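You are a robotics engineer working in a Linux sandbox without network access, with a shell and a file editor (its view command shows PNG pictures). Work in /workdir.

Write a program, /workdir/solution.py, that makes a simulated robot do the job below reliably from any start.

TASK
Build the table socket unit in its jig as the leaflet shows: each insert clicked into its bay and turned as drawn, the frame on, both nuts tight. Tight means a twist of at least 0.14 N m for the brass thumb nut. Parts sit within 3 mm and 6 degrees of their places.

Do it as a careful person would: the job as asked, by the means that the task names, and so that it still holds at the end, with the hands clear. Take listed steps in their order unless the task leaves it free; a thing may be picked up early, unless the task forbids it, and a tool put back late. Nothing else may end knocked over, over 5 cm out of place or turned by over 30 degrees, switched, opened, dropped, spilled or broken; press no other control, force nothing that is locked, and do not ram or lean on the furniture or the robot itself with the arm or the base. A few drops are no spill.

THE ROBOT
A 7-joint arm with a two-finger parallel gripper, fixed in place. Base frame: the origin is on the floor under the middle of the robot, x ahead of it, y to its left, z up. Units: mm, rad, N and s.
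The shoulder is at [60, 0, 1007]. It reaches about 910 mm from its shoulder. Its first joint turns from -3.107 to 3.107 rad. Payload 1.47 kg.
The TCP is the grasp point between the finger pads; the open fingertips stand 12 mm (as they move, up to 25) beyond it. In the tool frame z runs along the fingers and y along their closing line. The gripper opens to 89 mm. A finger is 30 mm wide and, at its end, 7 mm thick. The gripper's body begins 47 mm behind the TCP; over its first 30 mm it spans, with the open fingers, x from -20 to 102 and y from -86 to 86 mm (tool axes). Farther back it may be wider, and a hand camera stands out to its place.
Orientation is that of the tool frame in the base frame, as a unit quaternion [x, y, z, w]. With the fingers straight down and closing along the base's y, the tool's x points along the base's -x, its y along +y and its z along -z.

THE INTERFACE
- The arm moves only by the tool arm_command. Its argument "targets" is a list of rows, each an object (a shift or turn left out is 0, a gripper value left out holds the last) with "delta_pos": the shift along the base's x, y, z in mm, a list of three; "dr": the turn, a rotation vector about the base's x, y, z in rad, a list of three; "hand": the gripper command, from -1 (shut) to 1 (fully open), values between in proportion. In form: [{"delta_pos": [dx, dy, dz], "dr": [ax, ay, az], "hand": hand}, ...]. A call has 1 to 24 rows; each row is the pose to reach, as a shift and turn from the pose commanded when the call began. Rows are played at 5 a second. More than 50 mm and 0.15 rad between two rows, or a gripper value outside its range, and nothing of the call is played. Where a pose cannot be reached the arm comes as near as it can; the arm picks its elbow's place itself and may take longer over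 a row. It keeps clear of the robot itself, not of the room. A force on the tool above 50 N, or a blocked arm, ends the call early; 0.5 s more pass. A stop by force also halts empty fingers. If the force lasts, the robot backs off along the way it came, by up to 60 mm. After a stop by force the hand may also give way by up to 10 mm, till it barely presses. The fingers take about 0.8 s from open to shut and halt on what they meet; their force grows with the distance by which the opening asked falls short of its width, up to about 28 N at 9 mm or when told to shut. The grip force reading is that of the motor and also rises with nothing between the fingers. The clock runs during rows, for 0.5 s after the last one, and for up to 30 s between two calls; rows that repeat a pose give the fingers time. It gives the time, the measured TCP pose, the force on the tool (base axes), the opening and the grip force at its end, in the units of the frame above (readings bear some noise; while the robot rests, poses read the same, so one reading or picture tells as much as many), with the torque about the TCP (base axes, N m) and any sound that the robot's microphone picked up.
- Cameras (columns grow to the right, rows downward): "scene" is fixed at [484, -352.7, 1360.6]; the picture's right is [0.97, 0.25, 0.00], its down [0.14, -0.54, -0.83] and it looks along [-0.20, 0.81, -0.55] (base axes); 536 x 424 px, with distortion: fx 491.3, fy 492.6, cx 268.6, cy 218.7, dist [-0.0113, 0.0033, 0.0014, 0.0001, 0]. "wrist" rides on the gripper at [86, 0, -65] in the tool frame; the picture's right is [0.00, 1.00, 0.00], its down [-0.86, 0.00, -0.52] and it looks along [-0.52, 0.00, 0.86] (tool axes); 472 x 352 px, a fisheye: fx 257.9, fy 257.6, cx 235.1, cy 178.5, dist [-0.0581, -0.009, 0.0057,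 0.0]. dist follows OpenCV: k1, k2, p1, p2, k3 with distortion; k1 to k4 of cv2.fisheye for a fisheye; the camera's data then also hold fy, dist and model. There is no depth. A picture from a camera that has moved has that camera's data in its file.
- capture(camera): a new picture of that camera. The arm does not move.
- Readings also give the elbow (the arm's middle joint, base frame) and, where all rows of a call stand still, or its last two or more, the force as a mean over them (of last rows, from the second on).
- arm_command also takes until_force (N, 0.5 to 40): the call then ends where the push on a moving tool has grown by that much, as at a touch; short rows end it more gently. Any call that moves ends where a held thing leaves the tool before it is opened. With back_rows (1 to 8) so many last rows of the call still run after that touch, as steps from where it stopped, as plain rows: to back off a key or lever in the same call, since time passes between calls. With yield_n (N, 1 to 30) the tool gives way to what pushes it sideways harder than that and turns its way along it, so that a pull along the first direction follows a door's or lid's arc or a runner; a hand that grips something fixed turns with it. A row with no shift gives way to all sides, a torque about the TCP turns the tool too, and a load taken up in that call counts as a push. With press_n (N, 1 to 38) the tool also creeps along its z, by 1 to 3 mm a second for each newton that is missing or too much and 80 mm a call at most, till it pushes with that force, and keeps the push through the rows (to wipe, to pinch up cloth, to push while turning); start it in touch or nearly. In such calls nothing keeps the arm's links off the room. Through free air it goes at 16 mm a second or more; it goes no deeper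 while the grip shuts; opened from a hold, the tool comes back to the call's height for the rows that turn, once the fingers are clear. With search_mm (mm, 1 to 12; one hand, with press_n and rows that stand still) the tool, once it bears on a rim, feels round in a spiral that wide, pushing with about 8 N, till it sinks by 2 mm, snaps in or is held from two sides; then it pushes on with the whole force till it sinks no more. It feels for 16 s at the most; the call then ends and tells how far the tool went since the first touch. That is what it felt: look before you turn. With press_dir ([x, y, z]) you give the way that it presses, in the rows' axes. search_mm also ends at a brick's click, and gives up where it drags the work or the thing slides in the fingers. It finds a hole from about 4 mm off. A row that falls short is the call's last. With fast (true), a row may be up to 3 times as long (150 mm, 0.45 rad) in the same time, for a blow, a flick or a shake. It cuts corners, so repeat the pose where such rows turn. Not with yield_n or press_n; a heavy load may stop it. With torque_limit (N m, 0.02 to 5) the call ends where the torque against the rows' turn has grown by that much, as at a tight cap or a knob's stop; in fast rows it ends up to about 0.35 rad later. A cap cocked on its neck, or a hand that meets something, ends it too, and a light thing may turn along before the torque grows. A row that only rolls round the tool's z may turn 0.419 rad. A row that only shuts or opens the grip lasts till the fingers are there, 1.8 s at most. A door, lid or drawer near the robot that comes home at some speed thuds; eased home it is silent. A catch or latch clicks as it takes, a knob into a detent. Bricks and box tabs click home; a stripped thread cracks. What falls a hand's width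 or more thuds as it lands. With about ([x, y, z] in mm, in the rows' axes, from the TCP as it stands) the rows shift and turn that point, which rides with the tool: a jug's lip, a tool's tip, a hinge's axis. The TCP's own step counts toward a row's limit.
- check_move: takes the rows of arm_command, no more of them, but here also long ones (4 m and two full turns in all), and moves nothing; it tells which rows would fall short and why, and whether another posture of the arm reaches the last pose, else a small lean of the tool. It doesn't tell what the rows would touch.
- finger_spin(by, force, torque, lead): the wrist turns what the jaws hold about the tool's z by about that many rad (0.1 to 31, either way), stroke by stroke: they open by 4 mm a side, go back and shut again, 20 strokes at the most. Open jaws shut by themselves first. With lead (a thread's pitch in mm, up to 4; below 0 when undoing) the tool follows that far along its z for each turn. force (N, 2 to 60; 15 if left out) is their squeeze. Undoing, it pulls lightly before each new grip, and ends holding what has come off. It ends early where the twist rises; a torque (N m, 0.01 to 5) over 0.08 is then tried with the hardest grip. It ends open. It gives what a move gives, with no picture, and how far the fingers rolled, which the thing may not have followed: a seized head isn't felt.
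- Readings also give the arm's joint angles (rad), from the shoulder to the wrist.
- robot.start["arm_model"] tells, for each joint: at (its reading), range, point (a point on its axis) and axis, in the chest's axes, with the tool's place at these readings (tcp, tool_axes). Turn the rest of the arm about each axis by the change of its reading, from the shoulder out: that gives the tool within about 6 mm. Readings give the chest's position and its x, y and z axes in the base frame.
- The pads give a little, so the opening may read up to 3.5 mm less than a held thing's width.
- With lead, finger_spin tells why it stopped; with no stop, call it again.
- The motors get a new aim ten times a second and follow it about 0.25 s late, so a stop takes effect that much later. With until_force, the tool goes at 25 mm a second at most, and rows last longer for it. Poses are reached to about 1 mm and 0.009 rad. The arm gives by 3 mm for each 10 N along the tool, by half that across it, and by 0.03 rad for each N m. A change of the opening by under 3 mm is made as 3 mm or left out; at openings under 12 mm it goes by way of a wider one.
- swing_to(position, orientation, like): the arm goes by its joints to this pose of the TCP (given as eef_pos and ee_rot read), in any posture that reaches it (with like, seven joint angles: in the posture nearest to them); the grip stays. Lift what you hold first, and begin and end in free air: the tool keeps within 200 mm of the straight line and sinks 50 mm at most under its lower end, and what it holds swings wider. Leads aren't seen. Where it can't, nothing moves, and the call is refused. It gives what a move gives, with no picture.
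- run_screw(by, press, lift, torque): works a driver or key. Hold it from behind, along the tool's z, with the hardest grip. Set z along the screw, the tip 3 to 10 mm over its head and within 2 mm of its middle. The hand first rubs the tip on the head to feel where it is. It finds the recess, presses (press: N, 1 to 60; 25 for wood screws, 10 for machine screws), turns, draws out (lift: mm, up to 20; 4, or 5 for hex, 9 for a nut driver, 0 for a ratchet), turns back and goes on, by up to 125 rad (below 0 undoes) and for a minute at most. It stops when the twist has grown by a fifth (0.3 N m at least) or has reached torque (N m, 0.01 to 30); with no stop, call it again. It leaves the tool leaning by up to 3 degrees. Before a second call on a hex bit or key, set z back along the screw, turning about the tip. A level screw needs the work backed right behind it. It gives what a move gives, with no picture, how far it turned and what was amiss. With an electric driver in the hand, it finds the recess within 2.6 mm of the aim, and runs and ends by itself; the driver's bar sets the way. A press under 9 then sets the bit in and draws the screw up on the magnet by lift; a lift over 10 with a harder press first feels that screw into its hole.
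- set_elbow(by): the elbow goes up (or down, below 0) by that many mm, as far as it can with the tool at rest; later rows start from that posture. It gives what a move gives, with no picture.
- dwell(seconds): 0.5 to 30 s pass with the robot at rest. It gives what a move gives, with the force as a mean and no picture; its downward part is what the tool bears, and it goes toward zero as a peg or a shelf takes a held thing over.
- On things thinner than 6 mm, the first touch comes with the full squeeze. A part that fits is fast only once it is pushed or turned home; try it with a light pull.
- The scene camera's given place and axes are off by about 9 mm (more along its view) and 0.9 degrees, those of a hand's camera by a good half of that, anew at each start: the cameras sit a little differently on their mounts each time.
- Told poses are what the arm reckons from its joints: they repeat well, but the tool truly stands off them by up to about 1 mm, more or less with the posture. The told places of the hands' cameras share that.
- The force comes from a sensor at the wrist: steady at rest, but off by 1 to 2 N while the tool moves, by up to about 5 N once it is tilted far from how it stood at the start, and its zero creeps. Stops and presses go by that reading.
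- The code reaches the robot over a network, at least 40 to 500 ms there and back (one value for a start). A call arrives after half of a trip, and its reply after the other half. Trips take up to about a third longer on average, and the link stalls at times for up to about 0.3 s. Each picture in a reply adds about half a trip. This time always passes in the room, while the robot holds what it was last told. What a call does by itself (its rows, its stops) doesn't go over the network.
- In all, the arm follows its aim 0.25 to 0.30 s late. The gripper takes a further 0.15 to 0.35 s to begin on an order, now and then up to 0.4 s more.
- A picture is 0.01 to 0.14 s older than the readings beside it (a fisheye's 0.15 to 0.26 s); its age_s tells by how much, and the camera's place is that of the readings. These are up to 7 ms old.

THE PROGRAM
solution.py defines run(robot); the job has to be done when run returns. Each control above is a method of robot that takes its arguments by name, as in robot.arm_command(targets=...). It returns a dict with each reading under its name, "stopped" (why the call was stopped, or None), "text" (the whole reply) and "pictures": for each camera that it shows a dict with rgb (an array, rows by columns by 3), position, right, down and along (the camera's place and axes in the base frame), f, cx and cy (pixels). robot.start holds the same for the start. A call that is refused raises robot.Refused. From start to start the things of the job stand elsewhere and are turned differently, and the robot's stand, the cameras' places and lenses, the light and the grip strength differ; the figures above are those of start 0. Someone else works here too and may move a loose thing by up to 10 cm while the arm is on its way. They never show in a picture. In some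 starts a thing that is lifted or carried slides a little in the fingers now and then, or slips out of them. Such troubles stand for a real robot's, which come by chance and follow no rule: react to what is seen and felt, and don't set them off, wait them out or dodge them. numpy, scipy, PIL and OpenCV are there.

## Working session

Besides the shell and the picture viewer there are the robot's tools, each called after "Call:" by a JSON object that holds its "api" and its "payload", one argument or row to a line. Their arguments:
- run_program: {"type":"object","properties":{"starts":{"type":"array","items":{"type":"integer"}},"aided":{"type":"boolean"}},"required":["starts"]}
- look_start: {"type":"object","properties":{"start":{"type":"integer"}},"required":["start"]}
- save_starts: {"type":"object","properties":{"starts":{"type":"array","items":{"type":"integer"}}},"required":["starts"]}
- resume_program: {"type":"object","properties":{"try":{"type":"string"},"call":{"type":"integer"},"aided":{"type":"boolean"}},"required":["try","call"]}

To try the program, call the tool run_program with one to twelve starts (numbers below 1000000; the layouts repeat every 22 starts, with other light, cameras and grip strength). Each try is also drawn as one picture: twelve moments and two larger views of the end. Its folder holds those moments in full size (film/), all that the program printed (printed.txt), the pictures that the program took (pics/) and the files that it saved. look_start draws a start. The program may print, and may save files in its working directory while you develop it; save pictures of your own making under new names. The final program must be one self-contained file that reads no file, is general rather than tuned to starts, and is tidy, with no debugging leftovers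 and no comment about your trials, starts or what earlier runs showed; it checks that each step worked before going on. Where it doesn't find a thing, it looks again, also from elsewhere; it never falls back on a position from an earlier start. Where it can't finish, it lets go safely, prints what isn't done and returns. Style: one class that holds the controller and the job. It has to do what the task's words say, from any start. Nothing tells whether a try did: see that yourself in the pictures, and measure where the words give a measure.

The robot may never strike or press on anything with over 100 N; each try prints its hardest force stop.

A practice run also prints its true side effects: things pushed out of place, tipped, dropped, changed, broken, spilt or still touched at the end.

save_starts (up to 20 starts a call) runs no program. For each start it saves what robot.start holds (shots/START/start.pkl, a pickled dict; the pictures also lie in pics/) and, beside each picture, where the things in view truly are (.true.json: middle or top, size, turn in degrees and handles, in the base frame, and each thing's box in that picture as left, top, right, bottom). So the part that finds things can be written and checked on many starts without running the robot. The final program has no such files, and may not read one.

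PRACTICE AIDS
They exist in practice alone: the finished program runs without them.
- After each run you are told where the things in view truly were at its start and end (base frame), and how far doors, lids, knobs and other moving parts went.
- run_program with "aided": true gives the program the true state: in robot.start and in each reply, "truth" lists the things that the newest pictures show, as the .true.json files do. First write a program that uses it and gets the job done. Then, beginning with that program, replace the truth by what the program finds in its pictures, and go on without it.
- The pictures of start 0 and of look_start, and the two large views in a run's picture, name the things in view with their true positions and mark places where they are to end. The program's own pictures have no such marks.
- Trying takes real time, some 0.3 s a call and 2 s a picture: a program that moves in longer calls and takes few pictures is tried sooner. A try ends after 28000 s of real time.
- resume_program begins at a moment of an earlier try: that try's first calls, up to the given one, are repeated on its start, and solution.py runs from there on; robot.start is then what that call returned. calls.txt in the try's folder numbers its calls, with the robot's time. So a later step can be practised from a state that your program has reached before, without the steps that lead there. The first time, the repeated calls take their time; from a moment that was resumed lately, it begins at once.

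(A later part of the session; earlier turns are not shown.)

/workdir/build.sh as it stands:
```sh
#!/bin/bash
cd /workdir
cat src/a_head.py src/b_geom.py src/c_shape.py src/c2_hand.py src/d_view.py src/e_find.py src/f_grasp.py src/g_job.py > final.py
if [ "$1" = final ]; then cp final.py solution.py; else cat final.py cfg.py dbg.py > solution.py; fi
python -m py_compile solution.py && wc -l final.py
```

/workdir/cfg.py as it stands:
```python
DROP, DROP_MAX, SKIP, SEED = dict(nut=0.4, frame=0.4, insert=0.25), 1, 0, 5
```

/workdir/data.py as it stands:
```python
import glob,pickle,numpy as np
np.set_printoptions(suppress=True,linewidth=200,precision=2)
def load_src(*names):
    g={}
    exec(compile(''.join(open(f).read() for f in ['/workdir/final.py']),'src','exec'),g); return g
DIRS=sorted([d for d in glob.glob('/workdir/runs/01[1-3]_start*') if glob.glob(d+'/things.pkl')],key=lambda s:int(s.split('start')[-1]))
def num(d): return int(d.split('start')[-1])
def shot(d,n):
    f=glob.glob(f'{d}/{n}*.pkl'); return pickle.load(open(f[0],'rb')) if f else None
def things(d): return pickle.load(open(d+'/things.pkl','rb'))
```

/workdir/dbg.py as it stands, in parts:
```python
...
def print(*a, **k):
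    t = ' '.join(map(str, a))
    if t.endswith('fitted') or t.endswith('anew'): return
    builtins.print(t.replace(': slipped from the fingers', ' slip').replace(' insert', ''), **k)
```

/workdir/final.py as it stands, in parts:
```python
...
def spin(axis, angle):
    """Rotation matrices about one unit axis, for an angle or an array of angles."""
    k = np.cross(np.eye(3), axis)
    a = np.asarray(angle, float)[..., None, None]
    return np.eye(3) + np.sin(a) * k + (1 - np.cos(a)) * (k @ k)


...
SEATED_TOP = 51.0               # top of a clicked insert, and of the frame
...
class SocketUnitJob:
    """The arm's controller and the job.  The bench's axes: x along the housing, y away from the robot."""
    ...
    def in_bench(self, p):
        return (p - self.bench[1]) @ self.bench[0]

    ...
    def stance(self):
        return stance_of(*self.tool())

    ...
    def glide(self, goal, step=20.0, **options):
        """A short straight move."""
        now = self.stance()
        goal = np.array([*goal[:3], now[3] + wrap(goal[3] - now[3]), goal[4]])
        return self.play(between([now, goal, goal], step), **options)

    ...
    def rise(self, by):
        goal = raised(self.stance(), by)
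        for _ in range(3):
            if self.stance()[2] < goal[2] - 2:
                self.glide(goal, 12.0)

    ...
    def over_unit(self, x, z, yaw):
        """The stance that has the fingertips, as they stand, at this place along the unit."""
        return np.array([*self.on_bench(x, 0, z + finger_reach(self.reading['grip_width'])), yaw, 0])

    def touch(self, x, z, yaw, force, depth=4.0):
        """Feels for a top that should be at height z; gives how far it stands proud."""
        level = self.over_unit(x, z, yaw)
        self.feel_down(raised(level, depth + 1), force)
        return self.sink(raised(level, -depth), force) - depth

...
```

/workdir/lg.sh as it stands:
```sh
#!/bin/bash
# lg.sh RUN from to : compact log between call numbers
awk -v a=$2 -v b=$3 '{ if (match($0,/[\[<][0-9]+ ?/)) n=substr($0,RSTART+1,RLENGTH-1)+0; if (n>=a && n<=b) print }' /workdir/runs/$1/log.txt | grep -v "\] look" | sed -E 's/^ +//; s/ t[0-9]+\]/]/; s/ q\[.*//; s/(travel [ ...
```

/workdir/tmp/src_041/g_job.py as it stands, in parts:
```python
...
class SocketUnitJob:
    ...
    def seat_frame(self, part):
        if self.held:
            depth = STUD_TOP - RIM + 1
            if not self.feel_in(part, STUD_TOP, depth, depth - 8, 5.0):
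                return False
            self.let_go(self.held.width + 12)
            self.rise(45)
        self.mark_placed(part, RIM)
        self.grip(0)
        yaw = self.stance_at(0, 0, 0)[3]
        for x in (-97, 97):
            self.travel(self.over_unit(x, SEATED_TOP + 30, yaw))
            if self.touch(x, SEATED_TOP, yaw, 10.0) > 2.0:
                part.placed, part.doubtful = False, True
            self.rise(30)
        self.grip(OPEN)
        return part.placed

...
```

```bash
cd /workdir; cat dbg.py; cat mkresume.py; grep -n "capture" runs/042_start70413/calls.txt | tail -32 | tr '\n' ';'
```

```text
"""development wrapper: logs and saves pictures; appended to the program for practice runs only"""
import functools, pickle, time
np.set_printoptions(suppress=True, linewidth=220, precision=2)
_J = SocketUnitJob
_log = open('log.txt', 'w')
_depth = [0]
def _say(*a): print(' ' * _depth[0] + ' '.join(str(x) for x in a), file=_log, flush=True)
def _fmt(job, a):
    if isinstance(a, Record):
        if hasattr(a, 'name'): return a.name.split()[0]
        if hasattr(a, 'purpose'): return f'{a.purpose}{_fmt(job, a.stance)}o{a.opening:.0f}'
        return '.'
    if isinstance(a, np.ndarray) and a.shape == (5,):
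        b = job.in_bench(a[:3]); return '(%.1f %.1f %.1f|%.1f %.1f)' % (*b, np.degrees(wrap(a[3] - bearing(job.bench[0][:, 0]))), np.degrees(a[4]))
    if isinstance(a, (float, np.floating)): return '%.2f' % a
    if isinstance(a, (list, tuple, np.ndarray)) or callable(a): return '.'
    return str(a)
def _part(job, part):
    if part.p is None: return part.name.split()[0] + ' None'
    R = job.bench[0].T @ part.R
    return '%s %s z%s y%s s%.2f' % (part.name.split()[0], job.in_bench(part.p).round(1), R[:, 2].round(2), R[:, 1].round(2), part.share)
def _truth(job, part):
    T = [t for t in job.robot.truth if t['name'] == part.name or 'nut' in part.name and t['name'] == 'brass thumb nut']
    if not T: return ' T?'
    t = min(T, key=lambda t: np.linalg.norm(t['centre'] - (job.bench[1] if part.p is None else part.p)))
    return f" T{job.in_bench(np.array(t['centre'])).round(1)}t{t.get('tilt')}" + ('' if part.read else ' unread')
def _wrap(name):
    f = getattr(_J, name)
    @functools.wraps(f)
    def g(self, *a, **k):
        _depth[0] += 1
        try: r = f(self, *a, **k)
        finally: _depth[0] -= 1
        extra = ''
        if name in ('locate', 'study'): extra = _part(self, a[0]) + _truth(self, a[0])
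        if name == 'find_near': extra = _part(self, a[1])
        if name == 'identify': extra = '\n' + '\n'.join('      ' + _part(self, p) for p in a[1])
        if name == 'check_hold': extra = f' load {self.held.load.p}'
        if name in ('measure_housing', 'find_jig', 'map_fixtures'): extra = f'{self.bench[1]} {np.degrees(bearing(self.bench[0][:, 0])):.2f} mount {self.mount[:3]} {np.degrees(self.mount[3:])} sense {self.sense} fixtures {len(self.fixtures)}'
        if name == 'map_fixtures' and self.fixtures: extra += f' {self.in_bench(self.fixtures[-2][1])}'
        if name in ('travel', 'feel_down', 'lower_into', 'pick', 'click_home', 'set_down', 'screw_nut'):
            l = self.reading; extra = f"at{_fmt(self, self.stance())} F{l['force']} w{l['grip_width']}" + (f" q{np.array(l['joint angles'])}" if name == 'travel' else '')
        _say(f"[{self.robot.n} t{self.reading['clock']:.0f}]", name, *[_fmt(self, x) for x in a], '->', _fmt(self, r), extra)
        return r
    setattr(_J, name, g)
for _n in ('find_jig map_fixtures measure_housing identify locate find_near pick set_down travel feel_down lower_into check_hold click_home '
           'swing touch screw_nut seat_frame seat_insert straighten_arm make_room let_go free_stance study').split() + list(globals().get('EXTRA', ())):
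    if hasattr(_J, _n): _wrap(_n)
_J.carrying_now = False
_travel = _J.travel
def _travel2(self, goal):
    _J.carrying_now = True
    try: return _travel(self, goal)
    finally: _J.carrying_now = False
_J.travel = _travel2
_look = _J.look
def _look2(self):
    v = _look(self)
    s = {k: x for k, x in self.__dict__.items() if k not in ('robot', 'troubles')}
    s['reading'] = {k: x for k, x in self.reading.items() if k != 'pictures'}
    s['parts_'] = [(p.name, p.R, p.p, p.share, p.placed) for p in self.parts + [self.board]]
    s['doubt_'] = [(p.name, p.doubtful, p.absent) for p in self.parts]
    s['held_'] = self.held and (self.held.part.name, self.held.load.R, self.held.load.p, self.held.width)
    for k in ('parts', 'inserts', 'frame', 'nuts', 'board', 'held', 'arm'): s.pop(k, None)
    pic = dict(self.robot.last['pictures']['wrist'], position=v.place); pic['rgb'] = cv2.imencode('.png', pic['rgb'])[1]
    pickle.dump(dict(pic=pic, truth=self.robot.last.get('truth'), state=s), open('v%04d.pkl' % self.robot.n, 'wb'))
    self.robot.truth = self.robot.last.get('truth') or []
    _say(f'[{self.robot.n}] look')
    return v
_J.look = _look2
class _Spy:
    def __init__(s, r):
        s.r, s.n, s.start, s.Refused, s.count, s.truth = r, 0, r.start, r.Refused, {}, []
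        s.rng = np.random.default_rng(int(abs(r.start['pictures']['wrist']['f']) * 1000) % 9973 + SEED)
    def __getattr__(s, name):
        def f(**k):
            job = s.job
            if name == 'arm_command' and job.held and job.carrying_now and len(k['targets']) > 3:
                part = job.held.part; kind = 'nut' if part.shape is NUT else 'frame' if part.shape is FRAME else 'insert'
                if s.count.get(part.name, 0) < DROP_MAX and s.rng.random() < DROP.get(kind, 0):
                    s.count[part.name] = s.count.get(part.name, 0) + 1
                    rows = k['targets']; cut = int(len(rows) * s.rng.random() ** 0.6); cut = min(max(cut, 1), len(rows) - 2)
                    rows = rows[:cut + 2]; rows[cut - 1] = dict(rows[cut - 1], hand=float(np.clip((job.held.width + 10 - 44.8) / 44, -1, 1)))
                    s.r.arm_command(targets=rows); s.last = dict(s.r.arm_command(targets=[dict(hand=-1.0)])); s.n += 2
                    s.last['stopped'] = 'test'; s.last['text'] += '\nTEST DROP: the held thing left the tool'
                    _say(f'   <{s.n} TESTDROP>', part.name, job.in_bench(np.array(s.last['eef_pos'])).round(), s.last['grip_width']); pass
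                    return s.last
            s.last = getattr(s.r, name)(**k); s.n += 1
            t = [x for x in s.last['text'].split('\n') if x.split(':')[0] not in ('clock', 'eef_pos', 'ee_rot', 'force', 'mean force', 'moment', 'grip_width', 'finger_force', 'joint angles', 'elbow', 'chest position', 'chest axes', "joints allow a turn about the tool's z of")]
            if name != 'capture' and (t or 'press_n' in k): _say(f'   <{s.n} {name}>', s.last['eef_pos'], s.last['force'], s.last['grip_width'], [x[:170] for x in t])
            return s.last
        return f
def _resume(robot):
    import base64, zlib
    st = pickle.loads(zlib.decompress(base64.b64decode(STATE))); now = robot.start
    pic = robot.capture(camera='wrist')
    class R2: start = {**st['start_'], **now, 'pictures': pic['pictures']}; Refused = robot.Refused
    job = _J(R2); robot.start = R2.start; job.robot = _Spy(robot); job.robot.job = job
    for k, v in st.items():
        if not k.endswith('_') and k != 'reading': setattr(job, k, v)
    by = {p.name.split()[0]: p for p in job.parts + [job.board]}
    for n, R, p, sh, pl in st['parts_']:
        q = by[n.split()[0]]; q.R, q.p, q.share, q.placed, q.done = R, p, sh, pl, pl
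    if st['held_']:
        n, R, p, w = st['held_']; q = by[n.split()[0]]; job.held = Record(part=q, load=Record(shape=q.shape, R=R, p=p), width=w)
    exec(PLAN, dict(globals(), **by, job=job))
def run(robot):
    if 'STATE' in globals(): return _resume(robot)
    t = time.process_time(); job = _J(_Spy(robot)); job.robot.job = job
    if SKIP: job.inserts = job.inserts[:6 - SKIP]
    job.run()
    job.look(); print('tilts', [(t['name'][:4], t.get('tilt')) for t in job.robot.truth if t.get('tilt')], 'seen', len(job.robot.truth))
    print('clock', job.reading['clock'], 'calls', job.robot.n, 'cpu', round(time.process_time() - t))

import builtins
def print(*a, **k):
    t = ' '.join(map(str, a))
    if t.endswith('fitted') or t.endswith('anew'): return
    builtins.print(t.replace(': slipped from the fingers', ' slip').replace(' insert', ''), **k)
"""mkresume.py RUN LOOKCALL 'plan' : cfg that restores the job as at that look"""
import sys,pickle,base64,zlib,glob
from data import *
g=load_src(); d=glob.glob('runs/'+sys.argv[1])[0]; s=pickle.load(open(f'{d}/v{int(sys.argv[2]):04d}.pkl','rb'))['state']
s['start_']={k:v for k,v in pickle.load(open(f"shots/{int(d.split('start')[-1])%22}/start.pkl",'rb')).items() if k in('arm_model','chest axes','chest position')}
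open('cfg.py','w').write("DROP, DROP_MAX, SKIP, SEED = {}, 2, 0, 1\nSTATE=%r\nPLAN=%r\n"%(base64.b64encode(zlib.compress(pickle.dumps(s))),sys.argv[3]))
241:241 508.2 s capture;244:244 514.4 s capture;251:251 527.9 s capture;260:260 545.5 s capture;264:264 555.1 s capture;273:273 579.6 s capture;283:283 600.4 s capture;287:287 612.2 s capture;295:295 629.9 s capture;303:303 645.8 s capture;309:309 660.9 s capture;337:337 712.0 s capture;340:340 717.6 s capture;347:347 732.5 s capture;355:355 747.1 s capture;359:359 758.4 s capture;366:366 773.0 s capture;374:374 788.3 s capture;377:377 795.3 s capture;404:404 840.9 s capture;407:407 850.5 s capture;414:414 863.6 s capture;444:444 915.8 s capture;448:448 923.4 s capture;452:452 934.4 s capture;455:455 939.1 s capture;473:473 989.9 s capture;477:477 998.6 s capture;485:485 1014.6 s capture;508:508 1199.0 s capture;513:513 1213.0 s capture;521:521 1230.5 s capture;
```

```bash
cd /workdir; grep -n -E "^(RIM|STUD|SEATED|NUT_START|OPEN|.*STUD_X)" src/*.py; grep -n -A32 "^def finger_reach" src/c2_hand.py | head -70; W=200 ./lg.sh 032_start205 330 420 | grep -B14 -A3 "touch" | head -70
```

```text
src/c2_hand.py:6:OPEN = 88.8
src/c_shape.py:74:RIM = 39.0                      # top of the housing above the bench
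src/c_shape.py:75:STUD_X, STUD_TOP = 113.0, 62.0
src/c_shape.py:76:SEATED_TOP = 51.0               # top of a clicked insert, and of the frame
src/c_shape.py:77:NUT_START = 55.5                # underside of a nut that rests on the start of its thread
src/g_job.py:28:        self.nuts = [self.new_part(f'{side} thumb nut', NUT, x) for side, x in (('left', -STUD_X), ('right', STUD_X))]
9:def finger_reach(opening):
10-    """How far the fingertips stand beyond the TCP."""
11-    return np.interp(opening, (0, 21.6, 30.8, 44.8, 57.6, 70.8, OPEN), (24.4, 25.2, 24.9, 23.5, 21.5, 18.5, 12.4))
12-
13-
14-def finger_boxes(opening):
15-    tip, y = finger_reach(opening), opening / 2
16-    return [block((-half, side * y, top), (half, side * (y + thick), bottom)) for side in (1, -1)
17-            for half, thick, top, bottom in ((15.5, 9.5, tip - 12, tip), (16, 14, tip - 24, tip - 12),
18-                                             (17, 19, tip - 45, tip - 24), (22, 44, -60, tip - 45))]
19-
20-
21-def hand_boxes(opening):
22-    """Boxes round the fingers, the gripper's body, its camera and the flange, in tool axes."""
23-    return finger_boxes(opening) + [
24-        block((-24, -58, -77), (40, 58, -42)), block((-42, -60, -150), (42, 60, -77)),
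25-        block((66, -22, -100), (106, 22, -50)), block((30, -22, -146), (115, 22, -67)),
26-        block((-64, -25, -146), (-30, 25, -72)), block((-58, -58, -305), (58, 58, -150))]
27-
28-
29-# A stance is the tool's pose with its closing line level: x, y, z, yaw, tilt.
30-
31-def pose_of(stance):
32-    return tool_axes(stance[..., 3], stance[..., 4]), stance[..., :3]
33-
34-
35-def stance_of(R, p):
36-    yaw = np.arctan2(R[0, 1], -R[1, 1])
37-    return np.array([*p, yaw, np.arctan2(R[:, 2] @ spin(Z, yaw)[:, 0], -R[2, 2])])
38-
39-
40-def raised(stance, by):
41-    return stance + np.multiply.outer(by, [0, 0, 1, 0, 0])
```

```bash
cd /workdir; cat final.py > solution.py; cat >> solution.py <<'EOF'


def run(robot):
    class Spy:
        Refused = robot.Refused
        def __getattr__(s, name):
            def f(**k):
                r = getattr(robot, name)(**k)
                print('  ', name, len(k.get('targets', [])), k.get('until_force'), job.in_bench(np.array(r['eef_pos'])).round(1), r['force'], r['moment'], r['grip_width'], r['stopped'])
                return r
            return f
    job = SocketUnitJob.__new__(SocketUnitJob)
    job.robot, job.reading, job.held = Spy(), robot.start, None
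    job.bench = (spin(Z, np.radians(-45)), np.array([293.0, 491.5, 740.0]))
    s0 = job.stance()
    print(job.in_bench(s0[:3]), np.degrees(s0[3:]), robot.start['force'], robot.start['grip_width'])
    x0 = job.in_bench(s0[:3])[0]
    for x in (x0, x0, x0 + 3, -x0, -x0, -x0 - 3):
        job.glide(job.over_unit(x, SEATED_TOP + 30, s0[3]))
        print('touch', x, job.touch(x, SEATED_TOP, s0[3], 10.0))
        job.rise(30)
EOF
```

```text
(no output)
```

Call:
{"api": "resume_program", "payload": {
  "try": "042_start70416",
  "call": 399
}}

```text
start 70416: the program ran to its end; ended at 927 s after 44 calls; force stops 0; side effects: none; picture: runs/043_start70416/film.png
truly, at the start (base frame, mm): face frame middle [242.0, 385.0, 746.0], turned -46.0 degrees; white mains insert middle [-76.0, 615.0, 756.0], turned -107.0 degrees; black charging insert middle [343.0, 209.0, 751.0], turned 2.0 degrees; blue network insert middle [71.0, 621.0, 751.0], turned 61.0 degrees; yellow video insert middle [54.0, 709.0, 751.0], turned 155.0 degrees; green audio insert middle [1.0, 583.0, 751.0], turned -80.0 degrees; red mains insert middle [236.0, 253.0, 756.0], turned 16.0 degrees; brass thumb nut middle [444.0, 379.0, 749.0], turned 152.0 degrees; brass thumb nut middle [397.0, 498.0, 747.0], turned -32.0 degrees
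truly, at the end (base frame, mm): face frame middle [293.0, 493.0, 785.0], turned -45.0 degrees; white mains insert middle [242.0, 543.0, 775.0], turned -45.0 degrees; black charging insert middle [268.0, 518.0, 775.0], turned -45.0 degrees; blue network insert middle [285.0, 500.0, 775.0], turned -45.0 degrees; yellow video insert middle [302.0, 483.0, 775.0], turned -45.0 degrees; green audio insert middle [319.0, 466.0, 775.0], turned -45.0 degrees; red mains insert middle [345.0, 440.0, 775.0], turned 135.0 degrees; brass thumb nut middle [444.0, 379.0, 749.0], turned 152.0 degrees; brass thumb nut middle [397.0, 498.0, 747.0], turned -32.0 degrees; socket housing middle [294.0, 492.0, 773.0], turned -45.0 degrees; nut board middle [453.0, 339.0, 747.0], turned -22.0 degrees; leaflet middle [406.0, 737.0, 873.0], turned -43.0 degrees
9, 5.7] [-0.04, 0.05, 0.01] 0.0 None
   arm_command 2 None [-94.5   0.1  74.6] [-0.7, -2.2, 6.8] [-0.01, 0.08, 0.0] 0.0 None
   arm_command 2 None [-94.5   0.4  74.6] [0.3, -1.8, 7.9] [0.06, -0.03, 0.0] 0.0 None
touch -94.51002512562492 -0.7999999999999545
   arm_command 4 None [-93.6  -1.1  99.1] [0.5, -0.2, -0.4] [0.06, 0.06, 0.0] 0.0 None
   arm_command 2 None [-94.3   0.5 104.5] [0.5, -0.2, -0.1] [0.07, 0.05, 0.01] 0.0 None
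   arm_command 11 None [ 96.9   0.5 105.9] [0.4, 0.0, -0.2] [0.03, 0.04, 0.01] 0.0 None
   arm_command 8 10.0 [97.7 -0.  80.3] [0.4, -0.2, 0.1] [0.06, 0.04, 0.01] 0.0 None
   arm_command 7 10.0 [96.9 -0.2 75. ] [0.3, -0.1, 0.9] [0.04, 0.07, 0.01] 0.0 stopped in row 6: the force on the tool changed by as much as was asked; the commanded pose now lies on the row's line, as far along as the tool got
   arm_command 2 None [96.9 -0.2 74.9] [-0.9, -0.3, 5.4] [0.01, 0.16, -0.01] 0.0 None
   arm_command 2 None [97.  -0.  74.9] [-1.9, -3.2, 7.7] [0.03, 0.1, 0.03] 0.0 None
   arm_command 2 None [96.8 -0.1 74.9] [-0.9, -1.0, 8.4] [0.02, 0.15, 0.01] 0.0 None
touch 97.51002512562492 -0.5
   arm_command 4 None [97.4 -1.9 99.6] [0.7, -0.1, -0.1] [0.03, 0.09, 0.01] 0.0 None
   arm_command 2 None [9.660e+01 1.000e-01 1.051e+02] [0.6, 0.0, -0.2] [0.03, 0.08, -0.01] 0.0 None
   arm_command 2 None [ 98.4   0.7 105.3] [0.4, -0.2, -0.1] [0.05, 0.05, 0.0] 0.0 None
   arm_command 8 10.0 [97.1 -0.8 80.1] [0.5, -0.1, 0.0] [0.03, 0.05, 0.01] 0.0 None
   arm_command 7 10.0 [97.1  0.6 74.8] [-1.6, -2.8, 6.0] [0.07, 0.08, 0.03] 0.0 None
   arm_command 2 None [97.2  0.6 74.8] [0.1, -0.6, 6.9] [0.08, 0.15, 0.03] 0.0 None
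   arm_command 2 None [97.3  0.8 74.8] [-1.1, -1.7, 8.6] [0.09, 0.07, 0.03] 0.0 None
touch 97.51002512562492 -0.6000000000000227
   arm_command 4 None [98.  -0.3 99.1] [0.6, -0.2, -0.1] [0.05, 0.07, 0.0] 0.0 None
   arm_command 2 None [ 96.9   0.2 105.3] [0.4, 0.0, -0.1] [0.02, 0.03, 0.0] 0.0 None
   arm_command 2 None [ 93.8   0.4 105.5] [0.5, -0.2, -0.1] [0.06, 0.06, 0.0] 0.0 None
   arm_command 8 10.0 [95.1  0.5 80.2] [0.7, -0.2, -0.2] [0.05, 0.09, 0.01] 0.0 None
   arm_command 7 10.0 [94.5 -0.2 74.6] [-1.3, -2.5, 6.0] [0.03, 0.07, 0.03] 0.0 None
   arm_command 2 None [94.2 -0.1 74.6] [-0.6, -0.8, 6.5] [0.08, 0.06, 0.02] 0.0 None
touch 94.51002512562492 -0.7999999999999545
   arm_command 4 None [ 94.5  -1.  100.4] [0.4, -0.2, -0.3] [0.06, 0.05, 0.0] 0.0 None
   arm_command 2 None [ 94.3  -0.  104.8] [0.6, -0.3, -0.2] [0.06, 0.08, 0.0] 0.0 None
```

```bash
cd /workdir; cp final.py solution.py; head -30 runs/043_start70416/printed.txt | cut -c1-220
```

```text
[-97.51002513   0.35355339 104.6       ] [45.02818478 -0.1058334 ] [0.6, -0.2, -0.1] 0.0
   arm_command 2 None [-97.4   0.4 106.1] [0.5, -0.3, -0.2] [0.07, 0.07, 0.0] 0.0 None
   arm_command 8 10.0 [-97.7  -0.3  80. ] [0.3, -0.2, 0.0] [0.05, 0.02, 0.01] 0.0 None
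   arm_command 7 10.0 [-98.    0.8  77.6] [0.1, -0.9, 1.0] [0.07, 0.06, 0.02] 0.0 stopped in row 7: the force on the tool changed by as much as was asked; the commanded pose now lies on the row's line, as far along as th
   arm_command 2 None [-97.9   1.1  77.7] [-0.5, -2.6, 5.6] [0.06, 0.11, 0.02] 0.0 None
   arm_command 2 None [-98.    1.1  77.7] [-0.9, -1.7, 6.3] [0.1, 0.11, 0.02] 0.0 None
   arm_command 2 None [-97.9   1.1  77.6] [0.4, -1.6, 7.0] [0.14, 0.11, 0.02] 0.0 None
touch -97.51002512562492 2.2000000000000455
   arm_command 4 None [-97.1  -0.5 102.4] [0.4, -0.1, -0.4] [0.04, 0.05, 0.0] 0.0 None
   arm_command 2 None [-98.9   1.4 108.1] [0.5, -0.2, -0.2] [0.06, 0.06, 0.01] 0.0 None
   arm_command 2 None [-96.8  -0.5 105.5] [0.4, -0.2, 0.0] [0.05, 0.04, 0.01] 0.0 None
   arm_command 8 10.0 [-97.7   0.2  79.5] [0.4, -0.2, 0.0] [0.06, 0.06, 0.01] 0.0 None
   arm_command 7 10.0 [-97.9   0.7  77.8] [0.6, -0.2, 0.2] [0.03, 0.07, 0.01] 0.0 stopped in row 7: the force on the tool changed by as much as was asked; the commanded pose now lies on the row's line, as far along as th
   arm_command 2 None [-98.1   1.1  77.8] [-0.5, -2.3, 4.8] [0.03, 0.06, 0.04] 0.0 None
   arm_command 2 None [-98.2   1.1  77.9] [0.1, -1.7, 7.6] [0.07, 0.1, 0.04] 0.0 None
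   arm_command 2 None [-98.6   1.3  77.9] [0.0, -1.7, 7.3] [0.07, 0.11, 0.01] 0.0 None
touch -97.51002512562492 2.5
   arm_command 4 None [-9.750e+01 -1.000e-01  1.023e+02] [0.6, -0.2, -0.3] [0.05, 0.07, 0.0] 0.0 None
   arm_command 2 None [-98.7   1.8 107.8] [0.3, -0.3, -0.3] [0.07, 0.03, 0.01] 0.0 None
   arm_command 2 None [-9.480e+01 -1.000e-01  1.056e+02] [0.4, 0.0, -0.1] [0.01, 0.04, 0.0] 0.0 None
   arm_command 8 10.0 [-94.5  -0.2  80.2] [0.3, -0.2, -0.3] [0.06, 0.02, 0.01] 0.0 None
   arm_command 7 10.0 [-94.5   0.1  74.6] [-0.4, -2.9, 5.7] [-0.04, 0.05, 0.01] 0.0 None
   arm_command 2 None [-94.5   0.1  74.6] [-0.7, -2.2, 6.8] [-0.01, 0.08, 0.0] 0.0 None
   arm_command 2 None [-94.5   0.4  74.6] [0.3, -1.8, 7.9] [0.06, -0.03, 0.0] 0.0 None
touch -94.51002512562492 -0.7999999999999545
   arm_command 4 None [-93.6  -1.1  99.1] [0.5, -0.2, -0.4] [0.06, 0.06, 0.0] 0.0 None
   arm_command 2 None [-94.3   0.5 104.5] [0.5, -0.2, -0.1] [0.07, 0.05, 0.01] 0.0 None
   arm_command 11 None [ 96.9   0.5 105.9] [0.4, 0.0, -0.2] [0.03, 0.04, 0.01] 0.0 None
   arm_command 8 10.0 [97.7 -0.  80.3] [0.4, -0.2, 0.1] [0.06, 0.04, 0.01] 0.0 None
   arm_command 7 10.0 [96.9 -0.2 75. ] [0.3, -0.1, 0.9] [0.04, 0.07, 0.01] 0.0 stopped in row 6: the force on the tool changed by as much as was asked; the commanded pose now lies on the row's line, as far along as the t
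```

```bash
cd /workdir; grep -n -A6 "^FRAME_BARS" src/*.py; sed -i 's/for x in (-97, 97):/for x in (-94, 94):/' src/g_job.py; ./build.sh final; diff solution.py tmp/solution_041.py
```

```text
src/c_shape.py:93:FRAME_BARS = [block(np.multiply(low, [side, side, 1]), (126 * side, 29 * side, 6))
src/c_shape.py-94-              for side in (1, -1) for low in ((-126, 23, -6), (96, -29, -6))]
src/c_shape.py-95-NUT_HEAD = 2.5                  # middle of the knurled head over the nut's own; the collar is under it
src/c_shape.py-96-NUT = make_shape((22, 22, 14), YELLOW, prism(circle(21.5), 9, middle=NUT_HEAD, rounded=True) + collar(12, -7)
src/c_shape.py-97-                 + loop(circle(5.2, 15), 7, Z, sides=False, hole=True)
src/c_shape.py-98-                 + loop(circle(6.2, 15), -7, -Z, sides=False, hole=True),
src/c_shape.py-99-                 spin(X, np.radians([0, 180, 90, -90])), blob=14.0)
1738 final.py
1689c1689
<         for x in (-94, 94):
---
>         for x in (-97, 97):
```

Call:
{"api": "run_program", "payload": {
  "starts": [81400,81401,81402,81403,81404,81405,81406,81407,81408,81409,81410]
}}

```text
start 81400: the program ran to its end; ended at 1209 s after 447 calls; force stops 0; side effects: none; picture: runs/044_start81400/film.png
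truly, at the start (base frame, mm): face frame middle [317.0, 392.0, 746.0], turned -51.0 degrees; white mains insert middle [381.0, 590.0, 756.0], turned -27.0 degrees; black charging insert middle [433.0, 212.0, 751.0], turned 129.0 degrees; blue network insert middle [145.0, 591.0, 751.0], turned 77.0 degrees; yellow video insert middle [107.0, 484.0, 751.0], turned 145.0 degrees; green audio insert middle [243.0, 669.0, 751.0], turned -10.0 degrees; red mains insert middle [618.0, 213.0, 756.0], turned 65.0 degrees; brass thumb nut middle [473.0, 504.0, 747.0], turned 134.0 degrees; brass thumb nut middle [511.0, 310.0, 747.0], turned -140.0 degrees; nut board middle [559.0, 339.0, 747.0], turned -45.0 degrees; socket housing middle [364.0, 491.0, 773.0], turned -45.0 degrees; leaking brown cell middle [725.0, 88.0, 762.0], turned -45.0 degrees; cell rest middle [725.0, 88.0, 750.0], turned -45.0 degrees; leaflet middle [573.0, 639.0, 873.0], turned -44.0 degrees
truly, at the end (base frame, mm): face frame middle [365.0, 492.0, 785.0], turned 135.0 degrees; white mains insert middle [313.0, 543.0, 775.0], turned 135.0 degrees; black charging insert middle [338.0, 518.0, 775.0], turned -45.0 degrees; blue network insert middle [355.0, 500.0, 775.0], turned -45.0 degrees; yellow video insert middle [373.0, 483.0, 775.0], turned -45.0 degrees; green audio insert middle [390.0, 465.0, 775.0], turned -45.0 degrees; red mains insert middle [415.0, 440.0, 775.0], turned 135.0 degrees; brass thumb nut middle [443.0, 412.0, 798.0], turned -42.0 degrees; brass thumb nut middle [285.0, 571.0, 798.0], turned 179.0 degrees; socket housing middle [364.0, 492.0, 773.0], turned -45.0 degrees; nut board middle [559.0, 339.0, 747.0], turned -45.0 degrees; leaflet middle [573.0, 639.0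, 873.0], turned -44.0 degrees
red mains insert: fitted
white mains insert: fitted
blue network insert: fitted
black charging insert: fitted
green audio insert: fitted
yellow video insert: fitted
face frame: fitted
left thumb nut: fitted
right thumb nut: fitted
The socket unit is built.

start 81401: the program ran to its end; ended at 1738 s after 654 calls; force stops 0; side effects: none; picture: runs/044_start81401/film.png
truly, at the start (base frame, mm): face frame middle [347.0, 188.0, 746.0], turned 130.0 degrees; white mains insert middle [386.0, 283.0, 756.0], turned -121.0 degrees; black charging insert middle [581.0, 126.0, 751.0], turned 44.0 degrees; blue network insert middle [343.0, 638.0, 751.0], turned 74.0 degrees; yellow video insert middle [392.0, 551.0, 751.0], turned -33.0 degrees; green audio insert middle [536.0, 389.0, 751.0], turned -140.0 degrees; red mains insert middle [620.0, 306.0, 756.0], turned -110.0 degrees; brass thumb nut middle [510.0, 24.0, 747.0], turned 3.0 degrees; brass thumb nut middle [705.0, 236.0, 747.0], turned 135.0 degrees; socket housing middle [470.0, 315.0, 773.0], turned -45.0 degrees
truly, at the end (base frame, mm): face frame middle [471.0, 314.0, 785.0], turned 135.0 degrees; white mains insert middle [419.0, 366.0, 775.0], turned -45.0 degrees; black charging insert middle [444.0, 340.0, 775.0], turned -45.0 degrees; blue network insert middle [462.0, 323.0, 775.0], turned -45.0 degrees; yellow video insert middle [479.0, 306.0, 775.0], turned -45.0 degrees; green audio insert middle [496.0, 288.0, 775.0], turned -45.0 degrees; red mains insert middle [521.0, 263.0, 775.0], turned -45.0 degrees; brass thumb nut middle [391.0, 394.0, 798.0], turned 6.0 degrees; brass thumb nut middle [549.0, 235.0, 798.0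], turned 154.0 degrees; socket housing middle [470.0, 314.0, 773.0], turned -45.0 degrees; nut board middle [665.0, 163.0, 747.0], turned -45.0 degrees; leaflet middle [738.0, 398.0, 873.0], turned -43.0 degrees
red mains insert: fitted
white mains insert: fitted
blue network insert: fitted
black charging insert: slipped from the fingers
black charging insert: not in its place, taking it anew
black charging insert: fitted
green audio insert: fitted
yellow video insert: fitted
face frame: slipped from the fingers
face frame: not in its place, taking it anew
face frame: fitted
left thumb nut: fitted
right thumb nut: slipped from the fingers
right thumb nut: not in its place, taking it anew
right thumb nut: fitted
The socket unit is built.

start 81402: the program ran to its end; ended at 1374 s after 546 calls; force stops 0; side effects: none; picture: runs/044_start81402/film.png
truly, at the start (base frame, mm): face frame middle [492.0, 168.0, 746.0], turned -93.0 degrees; white mains insert middle [645.0, 372.0, 756.0], turned 171.0 degrees; black charging insert middle [477.0, -174.0, 751.0], turned 167.0 degrees; blue network insert middle [740.0, 357.0, 751.0], turned -25.0 degrees; yellow video insert middle [737.0, 473.0, 751.0], turned -122.0 degrees; green audio insert middle [542.0, 352.0, 751.0], turned 125.0 degrees; red mains insert middle [550.0, -108.0, 756.0], turned 159.0 degrees; brass thumb nut middle [722.0, 150.0, 747.0], turned 28.0 degrees; brass thumb nut middle [729.0, 62.0, 747.0], turned -171.0 degrees; leaking brown cell middle [625.0, -400.0, 762.0], turned -90.0 degrees; cell rest middle [625.0, -400.0, 750.0], turned -90.0 degrees; nut board middle [685.0, -105.0, 747.0], turned -90.0 degrees
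truly, at the end (base frame, mm): face frame middle [655.0, 140.0, 785.0], turned -90.0 degrees; white mains insert middle [655.0, 213.0, 775.0], turned 90.0 degrees; black charging insert middle [655.0, 177.0, 775.0], turned -90.0 degrees; blue network insert middle [655.0, 152.0, 775.0], turned -90.0 degrees; yellow video insert middle [655.0, 128.0, 775.0], turned -90.0 degrees; green audio insert middle [655.0, 103.0, 775.0], turned -90.0 degrees; red mains insert middle [655.0, 68.0, 775.0], turned -90.0 degrees; brass thumb nut middle [655.0, 28.0, 798.0], turned -2.0 degrees; brass thumb nut middle [655.0, 252.0, 798.0], turned 141.0 degrees; socket housing middle [655.0, 140.0, 773.0], turned -90.0 degrees; nut board middle [685.0, -105.0, 747.0], turned -90.0 degrees; leaflet middle [911.0, 231.0, 873.0], turned -91.0 degrees
red mains insert: fitted
white mains insert: fitted
blue network insert: slipped from the fingers
blue network insert: slipped from the fingers
blue network insert: not in its place, taking it anew
blue network insert: fitted
black charging insert: fitted
green audio insert: fitted
yellow video insert: fitted
face frame: fitted
left thumb nut: fitted
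right thumb nut: fitted
The socket unit is built.

start 81403: the program ran to its end; ended at 1289 s after 486 calls; force stops 0; side effects: none; picture: runs/044_start81403/film.png
truly, at the start (base frame, mm): face frame middle [285.0, 282.0, 746.0], turned -77.0 degrees; white mains insert middle [99.0, 414.0, 756.0], turned -62.0 degrees; black charging insert middle [494.0, 151.0, 751.0], turned -53.0 degrees; blue network insert middle [191.0, 444.0, 751.0], turned -73.0 degrees; yellow video insert middle [372.0, 678.0, 751.0], turned -121.0 degrees; green audio insert middle [266.0, 556.0, 751.0], turned -76.0 degrees; red mains insert middle [717.0, 171.0, 756.0], turned 119.0 degrees; brass thumb nut middle [588.0, 188.0, 755.0], turned -106.0 degrees; brass thumb nut middle [468.0, 442.0, 747.0], turned -48.0 degrees; socket housing middle [400.0, 385.0, 773.0], turned -45.0 degrees; nut board middle [556.0, 199.0, 747.0], turned -48.0 degrees; leaflet middle [662.0, 485.0, 873.0], turned -42.0 degrees
truly, at the end (base frame, mm): face frame middle [399.0, 385.0, 785.0], turned -45.0 degrees; white mains insert middle [348.0, 437.0, 775.0], turned 135.0 degrees; black charging insert middle [373.0, 411.0, 775.0], turned -45.0 degrees; blue network insert middle [390.0, 394.0, 775.0], turned -45.0 degrees; yellow video insert middle [408.0, 377.0, 775.0], turned -45.0 degrees; green audio insert middle [425.0, 359.0, 775.0], turned -45.0 degrees; red mains insert middle [450.0, 334.0, 775.0], turned -45.0 degrees; brass thumb nut middle [320.0, 465.0, 798.0], turned -101.0 degrees; brass thumb nut middle [478.0, 306.0, 798.0], turned 142.0 degrees; socket housing middle [399.0, 385.0, 773.0], turned -45.0 degrees; nut board middle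 [556.0, 199.0, 747.0], turned -48.0 degrees; leaflet middle [662.0, 485.0, 873.0], turned -42.0 degrees
red mains insert: fitted
white mains insert: fitted
blue network insert: fitted
black charging insert: fitted
green audio insert: fitted
yellow video insert: fitted
face frame: fitted
left thumb nut: fitted
right thumb nut: fitted
The socket unit is built.

start 81404: the program ran to its end; ended at 1345 s after 457 calls; force stops 0; side effects: none; picture: runs/044_start81404/film.png
truly, at the start (base frame, mm): face frame middle [363.0, 412.0, 746.0], turned -46.0 degrees; white mains insert middle [317.0, 351.0, 756.0], turned 162.0 degrees; black charging insert middle [514.0, 269.0, 751.0], turned -44.0 degrees; blue network insert middle [247.0, 616.0, 751.0], turned -72.0 degrees; yellow video insert middle [303.0, 684.0, 751.0], turned -156.0 degrees; green audio insert middle [347.0, 618.0, 751.0], turned -151.0 degrees; red mains insert middle [692.0, 154.0, 756.0], turned -30.0 degrees; brass thumb nut middle [491.0, 539.0, 747.0], turned 80.0 degrees; brass thumb nut middle [480.0, 164.0, 747.0], turned -17.0 degrees; socket housing middle [470.0, 456.0, 773.0], turned -45.0 degrees; nut board middle [665.0, 304.0, 747.0], turned -45.0 degrees; leaflet middle [616.0, 621.0, 873.0], turned -39.0 degrees
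truly, at the end (base frame, mm): face frame middle [470.0, 457.0, 785.0], turned 135.0 degrees; white mains insert middle [419.0, 507.0, 775.0], turned 135.0 degrees; black charging insert middle [444.0, 482.0, 775.0], turned -45.0 degrees; blue network insert middle [461.0, 465.0, 775.0], turned -45.0 degrees; yellow video insert middle [479.0, 447.0, 775.0], turned -45.0 degrees; green audio insert middle [496.0, 430.0, 775.0], turned -45.0 degrees; red mains insert middle [521.0, 405.0, 775.0], turned 135.0 degrees; brass thumb nut middle [549.0, 377.0, 798.0], turned -117.0 degrees; brass thumb nut middle [391.0, 535.0, 798.0], turned -27.0 degrees; socket housing middle [470.0, 456.0, 773.0], turned -45.0 degrees; leaflet middle [616.0, 621.0, 873.0], turned -39.0 degrees; nut board middle [665.0, 304.0, 747.0], turned -45.0 degrees
red mains insert: fitted
white mains insert: fitted
blue network insert: fitted
black charging insert: fitted
green audio insert: fitted
yellow video insert: fitted
face frame: fitted
left thumb nut: fitted
right thumb nut: fitted
The socket unit is built.

start 81405: the program ran to its end; ended at 1806 s after 715 calls; force stops 0; side effects: none; picture: runs/044_start81405/film.png
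truly, at the start (base frame, mm): face frame middle [342.0, 438.0, 746.0], turned -48.0 degrees; white mains insert middle [207.0, 763.0, 756.0], turned -44.0 degrees; black charging insert middle [427.0, 226.0, 751.0], turned 167.0 degrees; blue network insert middle [246.0, 644.0, 751.0], turned -138.0 degrees; yellow video insert middle [257.0, 395.0, 751.0], turned -152.0 degrees; green audio insert middle [149.0, 629.0, 751.0], turned -9.0 degrees; red mains insert middle [508.0, 305.0, 756.0], turned -32.0 degrees; brass thumb nut middle [492.0, 601.0, 747.0], turned -76.0 degrees; brass thumb nut middle [574.0, 454.0, 747.0], turned -9.0 degrees; leaking brown cell middle [796.0, 88.0, 762.0], turned -45.0 degrees; cell rest middle [795.0, 88.0, 750.0], turned -45.0 degrees; nut board middle [629.0, 339.0, 747.0], turned -45.0 degrees
truly, at the end (base frame, mm): face frame middle [434.0, 492.0, 785.0], turned 135.0 degrees; white mains insert middle [383.0, 542.0, 775.0], turned 135.0 degrees; black charging insert middle [409.0, 517.0, 775.0], turned -45.0 degrees; blue network insert middle [426.0, 500.0, 775.0], turned -45.0 degrees; yellow video insert middle [443.0, 483.0, 775.0], turned -45.0 degrees; green audio insert middle [461.0, 465.0, 775.0], turned -45.0 degrees; red mains insert middle [486.0, 440.0, 775.0], turned -45.0 degrees; brass thumb nut middle [514.0, 412.0, 798.0], turned -29.0 degrees; brass thumb nut middle [355.0, 570.0, 798.0], turned 76.0 degrees; socket housing middle [435.0, 491.0, 773.0], turned -45.0 degrees; nut board middle [629.0, 339.0, 747.0], turned -45.0 degrees; leaflet middle [613.0, 697.0, 873.0], turned -43.0 degrees
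red mains insert: fitted
white mains insert: fitted
blue network insert: slipped from the fingers
blue network insert: not in its place, taking it anew
blue network insert: fitted
black charging insert: fitted
green audio insert: slipped from the fingers
green audio insert: fitted
yellow video insert: fitted
face frame: fitted
left thumb nut: slipped from the fingers
left thumb nut: not in its place, taking it anew
left thumb nut: slipped from the fingers
left thumb nut: not in its place, taking it anew
left thumb nut: fitted
right thumb nut: fitted
The socket unit is built.

start 81406: the program ran to its end; ended at 1401 s after 553 calls; force stops 0; side effects: none; picture: runs/044_start81406/film.png
truly, at the start (base frame, mm): face frame middle [407.0, 314.0, 746.0], turned -23.0 degrees; white mains insert middle [226.0, 636.0, 756.0], turned -4.0 degrees; black charging insert middle [563.0, 179.0, 751.0], turned -63.0 degrees; blue network insert middle [330.0, 690.0, 751.0], turned 80.0 degrees; yellow video insert middle [534.0, 525.0, 751.0], turned -50.0 degrees; green audio insert middle [150.0, 550.0, 751.0], turned 96.0 degrees; red mains insert middle [687.0, 380.0, 756.0], turned 57.0 degrees; brass thumb nut middle [590.0, 446.0, 747.0], turned 79.0 degrees; brass thumb nut middle [527.0, 347.0, 747.0], turned -72.0 degrees
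truly, at the end (base frame, mm): face frame middle [435.0, 492.0, 785.0], turned 135.0 degrees; white mains insert middle [384.0, 542.0, 775.0], turned 135.0 degrees; black charging insert middle [409.0, 517.0, 775.0], turned -45.0 degrees; blue network insert middle [426.0, 500.0, 775.0], turned -45.0 degrees; yellow video insert middle [444.0, 482.0, 775.0], turned -45.0 degrees; green audio insert middle [461.0, 465.0, 775.0], turned -45.0 degrees; red mains insert middle [486.0, 440.0, 775.0], turned 135.0 degrees; brass thumb nut middle [514.0, 412.0, 798.0], turned 116.0 degrees; brass thumb nut middle [356.0, 570.0, 798.0], turned 23.0 degrees; socket housing middle [435.0, 491.0, 773.0], turned -45.0 degrees; nut board middle [629.0, 339.0, 747.0], turned -45.0 degrees; leaflet middle [645.0, 645.0, 873.0], turned -49.0 degrees
red mains insert: fitted
white mains insert: fitted
blue network insert: fitted
black charging insert: fitted
green audio insert: slipped from the fingers
green audio insert: slipped from the fingers
green audio insert: not in its place, taking it anew
green audio insert: fitted
yellow video insert: fitted
face frame: fitted
left thumb nut: fitted
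right thumb nut: fitted
The socket unit is built.

start 81407: the program ran to its end; ended at 1269 s after 490 calls; force stops 0; side effects: none; picture: runs/044_start81407/film.png
truly, at the start (base frame, mm): face frame middle [460.0, 276.0, 746.0], turned -115.0 degrees; white mains insert middle [704.0, 300.0, 756.0], turned -178.0 degrees; black charging insert middle [685.0, 182.0, 751.0], turned -119.0 degrees; blue network insert middle [640.0, 475.0, 751.0], turned -120.0 degrees; yellow video insert middle [511.0, 465.0, 751.0], turned 179.0 degrees; green audio insert middle [690.0, 402.0, 751.0], turned 56.0 degrees; red mains insert middle [465.0, 94.0, 756.0], turned 66.0 degrees; brass thumb nut middle [696.0, 11.0, 747.0], turned -147.0 degrees; brass thumb nut middle [745.0, -36.0, 747.0], turned 103.0 degrees; socket housing middle [605.0, 240.0, 773.0], turned -90.0 degrees; nut board middle [635.0, -5.0, 747.0], turned -90.0 degrees; leaflet middle [853.0, 215.0, 873.0], turned -87.0 degrees
truly, at the end (base frame, mm): face frame middle [605.0, 240.0, 785.0], turned -90.0 degrees; white mains insert middle [605.0, 312.0, 775.0], turned 90.0 degrees; black charging insert middle [605.0, 277.0, 775.0], turned -90.0 degrees; blue network insert middle [605.0, 252.0, 775.0], turned -90.0 degrees; yellow video insert middle [605.0, 228.0, 775.0], turned -90.0 degrees; green audio insert middle [605.0, 203.0, 775.0], turned -90.0 degrees; red mains insert middle [605.0, 167.0, 775.0], turned -90.0 degrees; brass thumb nut middle [605.0, 352.0, 798.0], turned -82.0 degrees; brass thumb nut middle [605.0, 128.0, 798.0], turned 75.0 degrees; socket housing middle [605.0, 240.0, 773.0], turned -90.0 degrees; nut board middle [635.0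, -5.0, 747.0], turned -90.0 degrees; leaflet middle [853.0, 215.0, 873.0], turned -87.0 degrees
red mains insert: fitted
white mains insert: fitted
blue network insert: fitted
black charging insert: fitted
green audio insert: fitted
yellow video insert: fitted
face frame: fitted
left thumb nut: fitted
right thumb nut: fitted
The socket unit is built.

start 81408: the program ran to its end; ended at 1574 s after 595 calls; force stops 0; side effects: none; picture: runs/044_start81408/film.png
truly, at the start (base frame, mm): face frame middle [326.0, 208.0, 746.0], turned 129.0 degrees; white mains insert middle [472.0, 454.0, 756.0], turned -61.0 degrees; black charging insert middle [645.0, 222.0, 751.0], turned 119.0 degrees; blue network insert middle [132.0, 570.0, 751.0], turned -93.0 degrees; yellow video insert middle [16.0, 505.0, 751.0], turned -67.0 degrees; green audio insert middle [209.0, 543.0, 751.0], turned -130.0 degrees; red mains insert middle [367.0, 571.0, 756.0], turned 9.0 degrees; brass thumb nut middle [508.0, 387.0, 747.0], turned -60.0 degrees; brass thumb nut middle [406.0, 270.0, 747.0], turned -58.0 degrees; socket housing middle [364.0, 421.0, 773.0], turned -45.0 degrees
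truly, at the end (base frame, mm): face frame middle [364.0, 422.0, 785.0], turned -45.0 degrees; white mains insert middle [313.0, 472.0, 775.0], turned -45.0 degrees; black charging insert middle [338.0, 447.0, 775.0], turned -45.0 degrees; blue network insert middle [355.0, 429.0, 775.0], turned -45.0 degrees; yellow video insert middle [372.0, 412.0, 775.0], turned -45.0 degrees; green audio insert middle [390.0, 395.0, 775.0], turned -45.0 degrees; red mains insert middle [415.0, 369.0, 775.0], turned 135.0 degrees; brass thumb nut middle [443.0, 341.0, 798.0], turned -95.0 degrees; brass thumb nut middle [285.0, 500.0, 798.0], turned -97.0 degrees; socket housing middle [364.0, 421.0, 773.0], turned -45.0 degrees; nut board middle [559.0, 269.0, 747.0], turned -45.0 degrees; leaflet middle [572.0, 586.0, 873.0], turned -47.0 degrees
red mains insert: fitted
white mains insert: fitted
blue network insert: fitted
black charging insert: fitted
green audio insert: slipped from the fingers
green audio insert: not in its place, taking it anew
green audio insert: fitted
yellow video insert: fitted
face frame: not in its place, taking it anew
face frame: slipped from the fingers
face frame: not in its place, taking it anew
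face frame: fitted
left thumb nut: slipped from the fingers
left thumb nut: not in its place, taking it anew
left thumb nut: fitted
right thumb nut: fitted
The socket unit is built.

start 81409: the program ran to its end; ended at 1609 s after 545 calls; force stops 0; side effects: none; picture: runs/044_start81409/film.png
truly, at the start (base frame, mm): face frame middle [299.0, 377.0, 746.0], turned -35.0 degrees; white mains insert middle [262.0, 287.0, 756.0], turned -131.0 degrees; black charging insert middle [463.0, 199.0, 751.0], turned -128.0 degrees; blue network insert middle [276.0, 728.0, 751.0], turned 118.0 degrees; yellow video insert middle [211.0, 540.0, 751.0], turned -105.0 degrees; green audio insert middle [402.0, 586.0, 751.0], turned -146.0 degrees; red mains insert middle [698.0, 329.0, 756.0], turned 148.0 degrees; brass thumb nut middle [696.0, 188.0, 747.0], turned -164.0 degrees; brass thumb nut middle [567.0, 215.0, 747.0], turned -117.0 degrees; socket housing middle [435.0, 421.0, 773.0], turned -45.0 degrees; nut board middle [629.0, 269.0, 747.0], turned -45.0 degrees; leaflet middle [573.0, 658.0, 873.0], turned -43.0 degrees
truly, at the end (base frame, mm): face frame middle [435.0, 422.0, 785.0], turned -45.0 degrees; white mains insert middle [383.0, 472.0, 775.0], turned -45.0 degrees; black charging insert middle [409.0, 447.0, 775.0], turned -45.0 degrees; blue network insert middle [426.0, 430.0, 775.0], turned -45.0 degrees; yellow video insert middle [443.0, 412.0, 775.0], turned -45.0 degrees; green audio insert middle [461.0, 395.0, 775.0], turned -45.0 degrees; red mains insert middle [486.0, 370.0, 775.0], turned -45.0 degrees; brass thumb nut middle [514.0, 342.0, 798.0], turned -70.0 degrees; brass thumb nut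 middle [356.0, 500.0, 798.0], turned -156.0 degrees; socket housing middle [435.0, 421.0, 773.0], turned -45.0 degrees; nut board middle [629.0, 269.0, 747.0], turned -45.0 degrees; leaflet middle [573.0, 658.0, 873.0], turned -43.0 degrees
red mains insert: fitted
white mains insert: fitted
blue network insert: fitted
black charging insert: slipped from the fingers
black charging insert: fitted
green audio insert: fitted
yellow video insert: fitted
face frame: fitted
left thumb nut: fitted
right thumb nut: fitted
The socket unit is built.

start 81410: the program ran to its end; ended at 1738 s after 753 calls; force stops 0; side effects: none; picture: runs/044_start81410/film.png
truly, at the start (base frame, mm): face frame middle [251.0, 381.0, 746.0], turned 119.0 degrees; white mains insert middle [154.0, 629.0, 756.0], turned -159.0 degrees; black charging insert middle [464.0, 300.0, 751.0], turned -57.0 degrees; blue network insert middle [0.0, 671.0, 751.0], turned 156.0 degrees; yellow video insert middle [444.0, 578.0, 751.0], turned -124.0 degrees; green audio insert middle [200.0, 811.0, 751.0], turned -33.0 degrees; red mains insert middle [488.0, 231.0, 756.0], turned -55.0 degrees; brass thumb nut middle [367.0, 266.0, 747.0], turned 41.0 degrees; brass thumb nut middle [570.0, 505.0, 747.0], turned -143.0 degrees; socket housing middle [329.0, 527.0, 773.0], turned -45.0 degrees; nut board middle [523.0, 375.0, 747.0], turned -45.0 degrees
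truly, at the end (base frame, mm): face frame middle [329.0, 527.0, 785.0], turned 135.0 degrees; white mains insert middle [277.0, 578.0, 775.0], turned 135.0 degrees; black charging insert middle [302.0, 553.0, 775.0], turned -45.0 degrees; blue network insert middle [320.0, 535.0, 775.0], turned -45.0 degrees; yellow video insert middle [337.0, 518.0, 775.0], turned -45.0 degrees; green audio insert middle [354.0, 501.0, 775.0], turned -45.0 degrees; red mains insert middle [380.0, 475.0, 775.0], turned -45.0 degrees; brass thumb nut middle [249.0, 606.0, 798.0], turned 168.0 degrees; brass thumb nut middle [407.0, 448.0, 798.0], turned -66.0 degrees; socket housing middle [328.0, 527.0, 773.0], turned -45.0 degrees; nut board middle [523.0, 375.0, 747.0], turned -45.0 degrees; leaflet middle [454.0, 783.0, 873.0], turned -43.0 degrees
red mains insert: fitted
white mains insert: fitted
blue network insert: slipped from the fingers
blue network insert: slipped from the fingers
blue network insert: not in its place, taking it anew
blue network insert: slipped from the fingers
blue network insert: not in its place, taking it anew
blue network insert: fitted
black charging insert: fitted
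green audio insert: fitted
yellow video insert: fitted
face frame: fitted
left thumb nut: not in its place, taking it anew
left thumb nut: not in its place, taking it anew
left thumb nut: fitted
right thumb nut: fitted
The socket unit is built.
```

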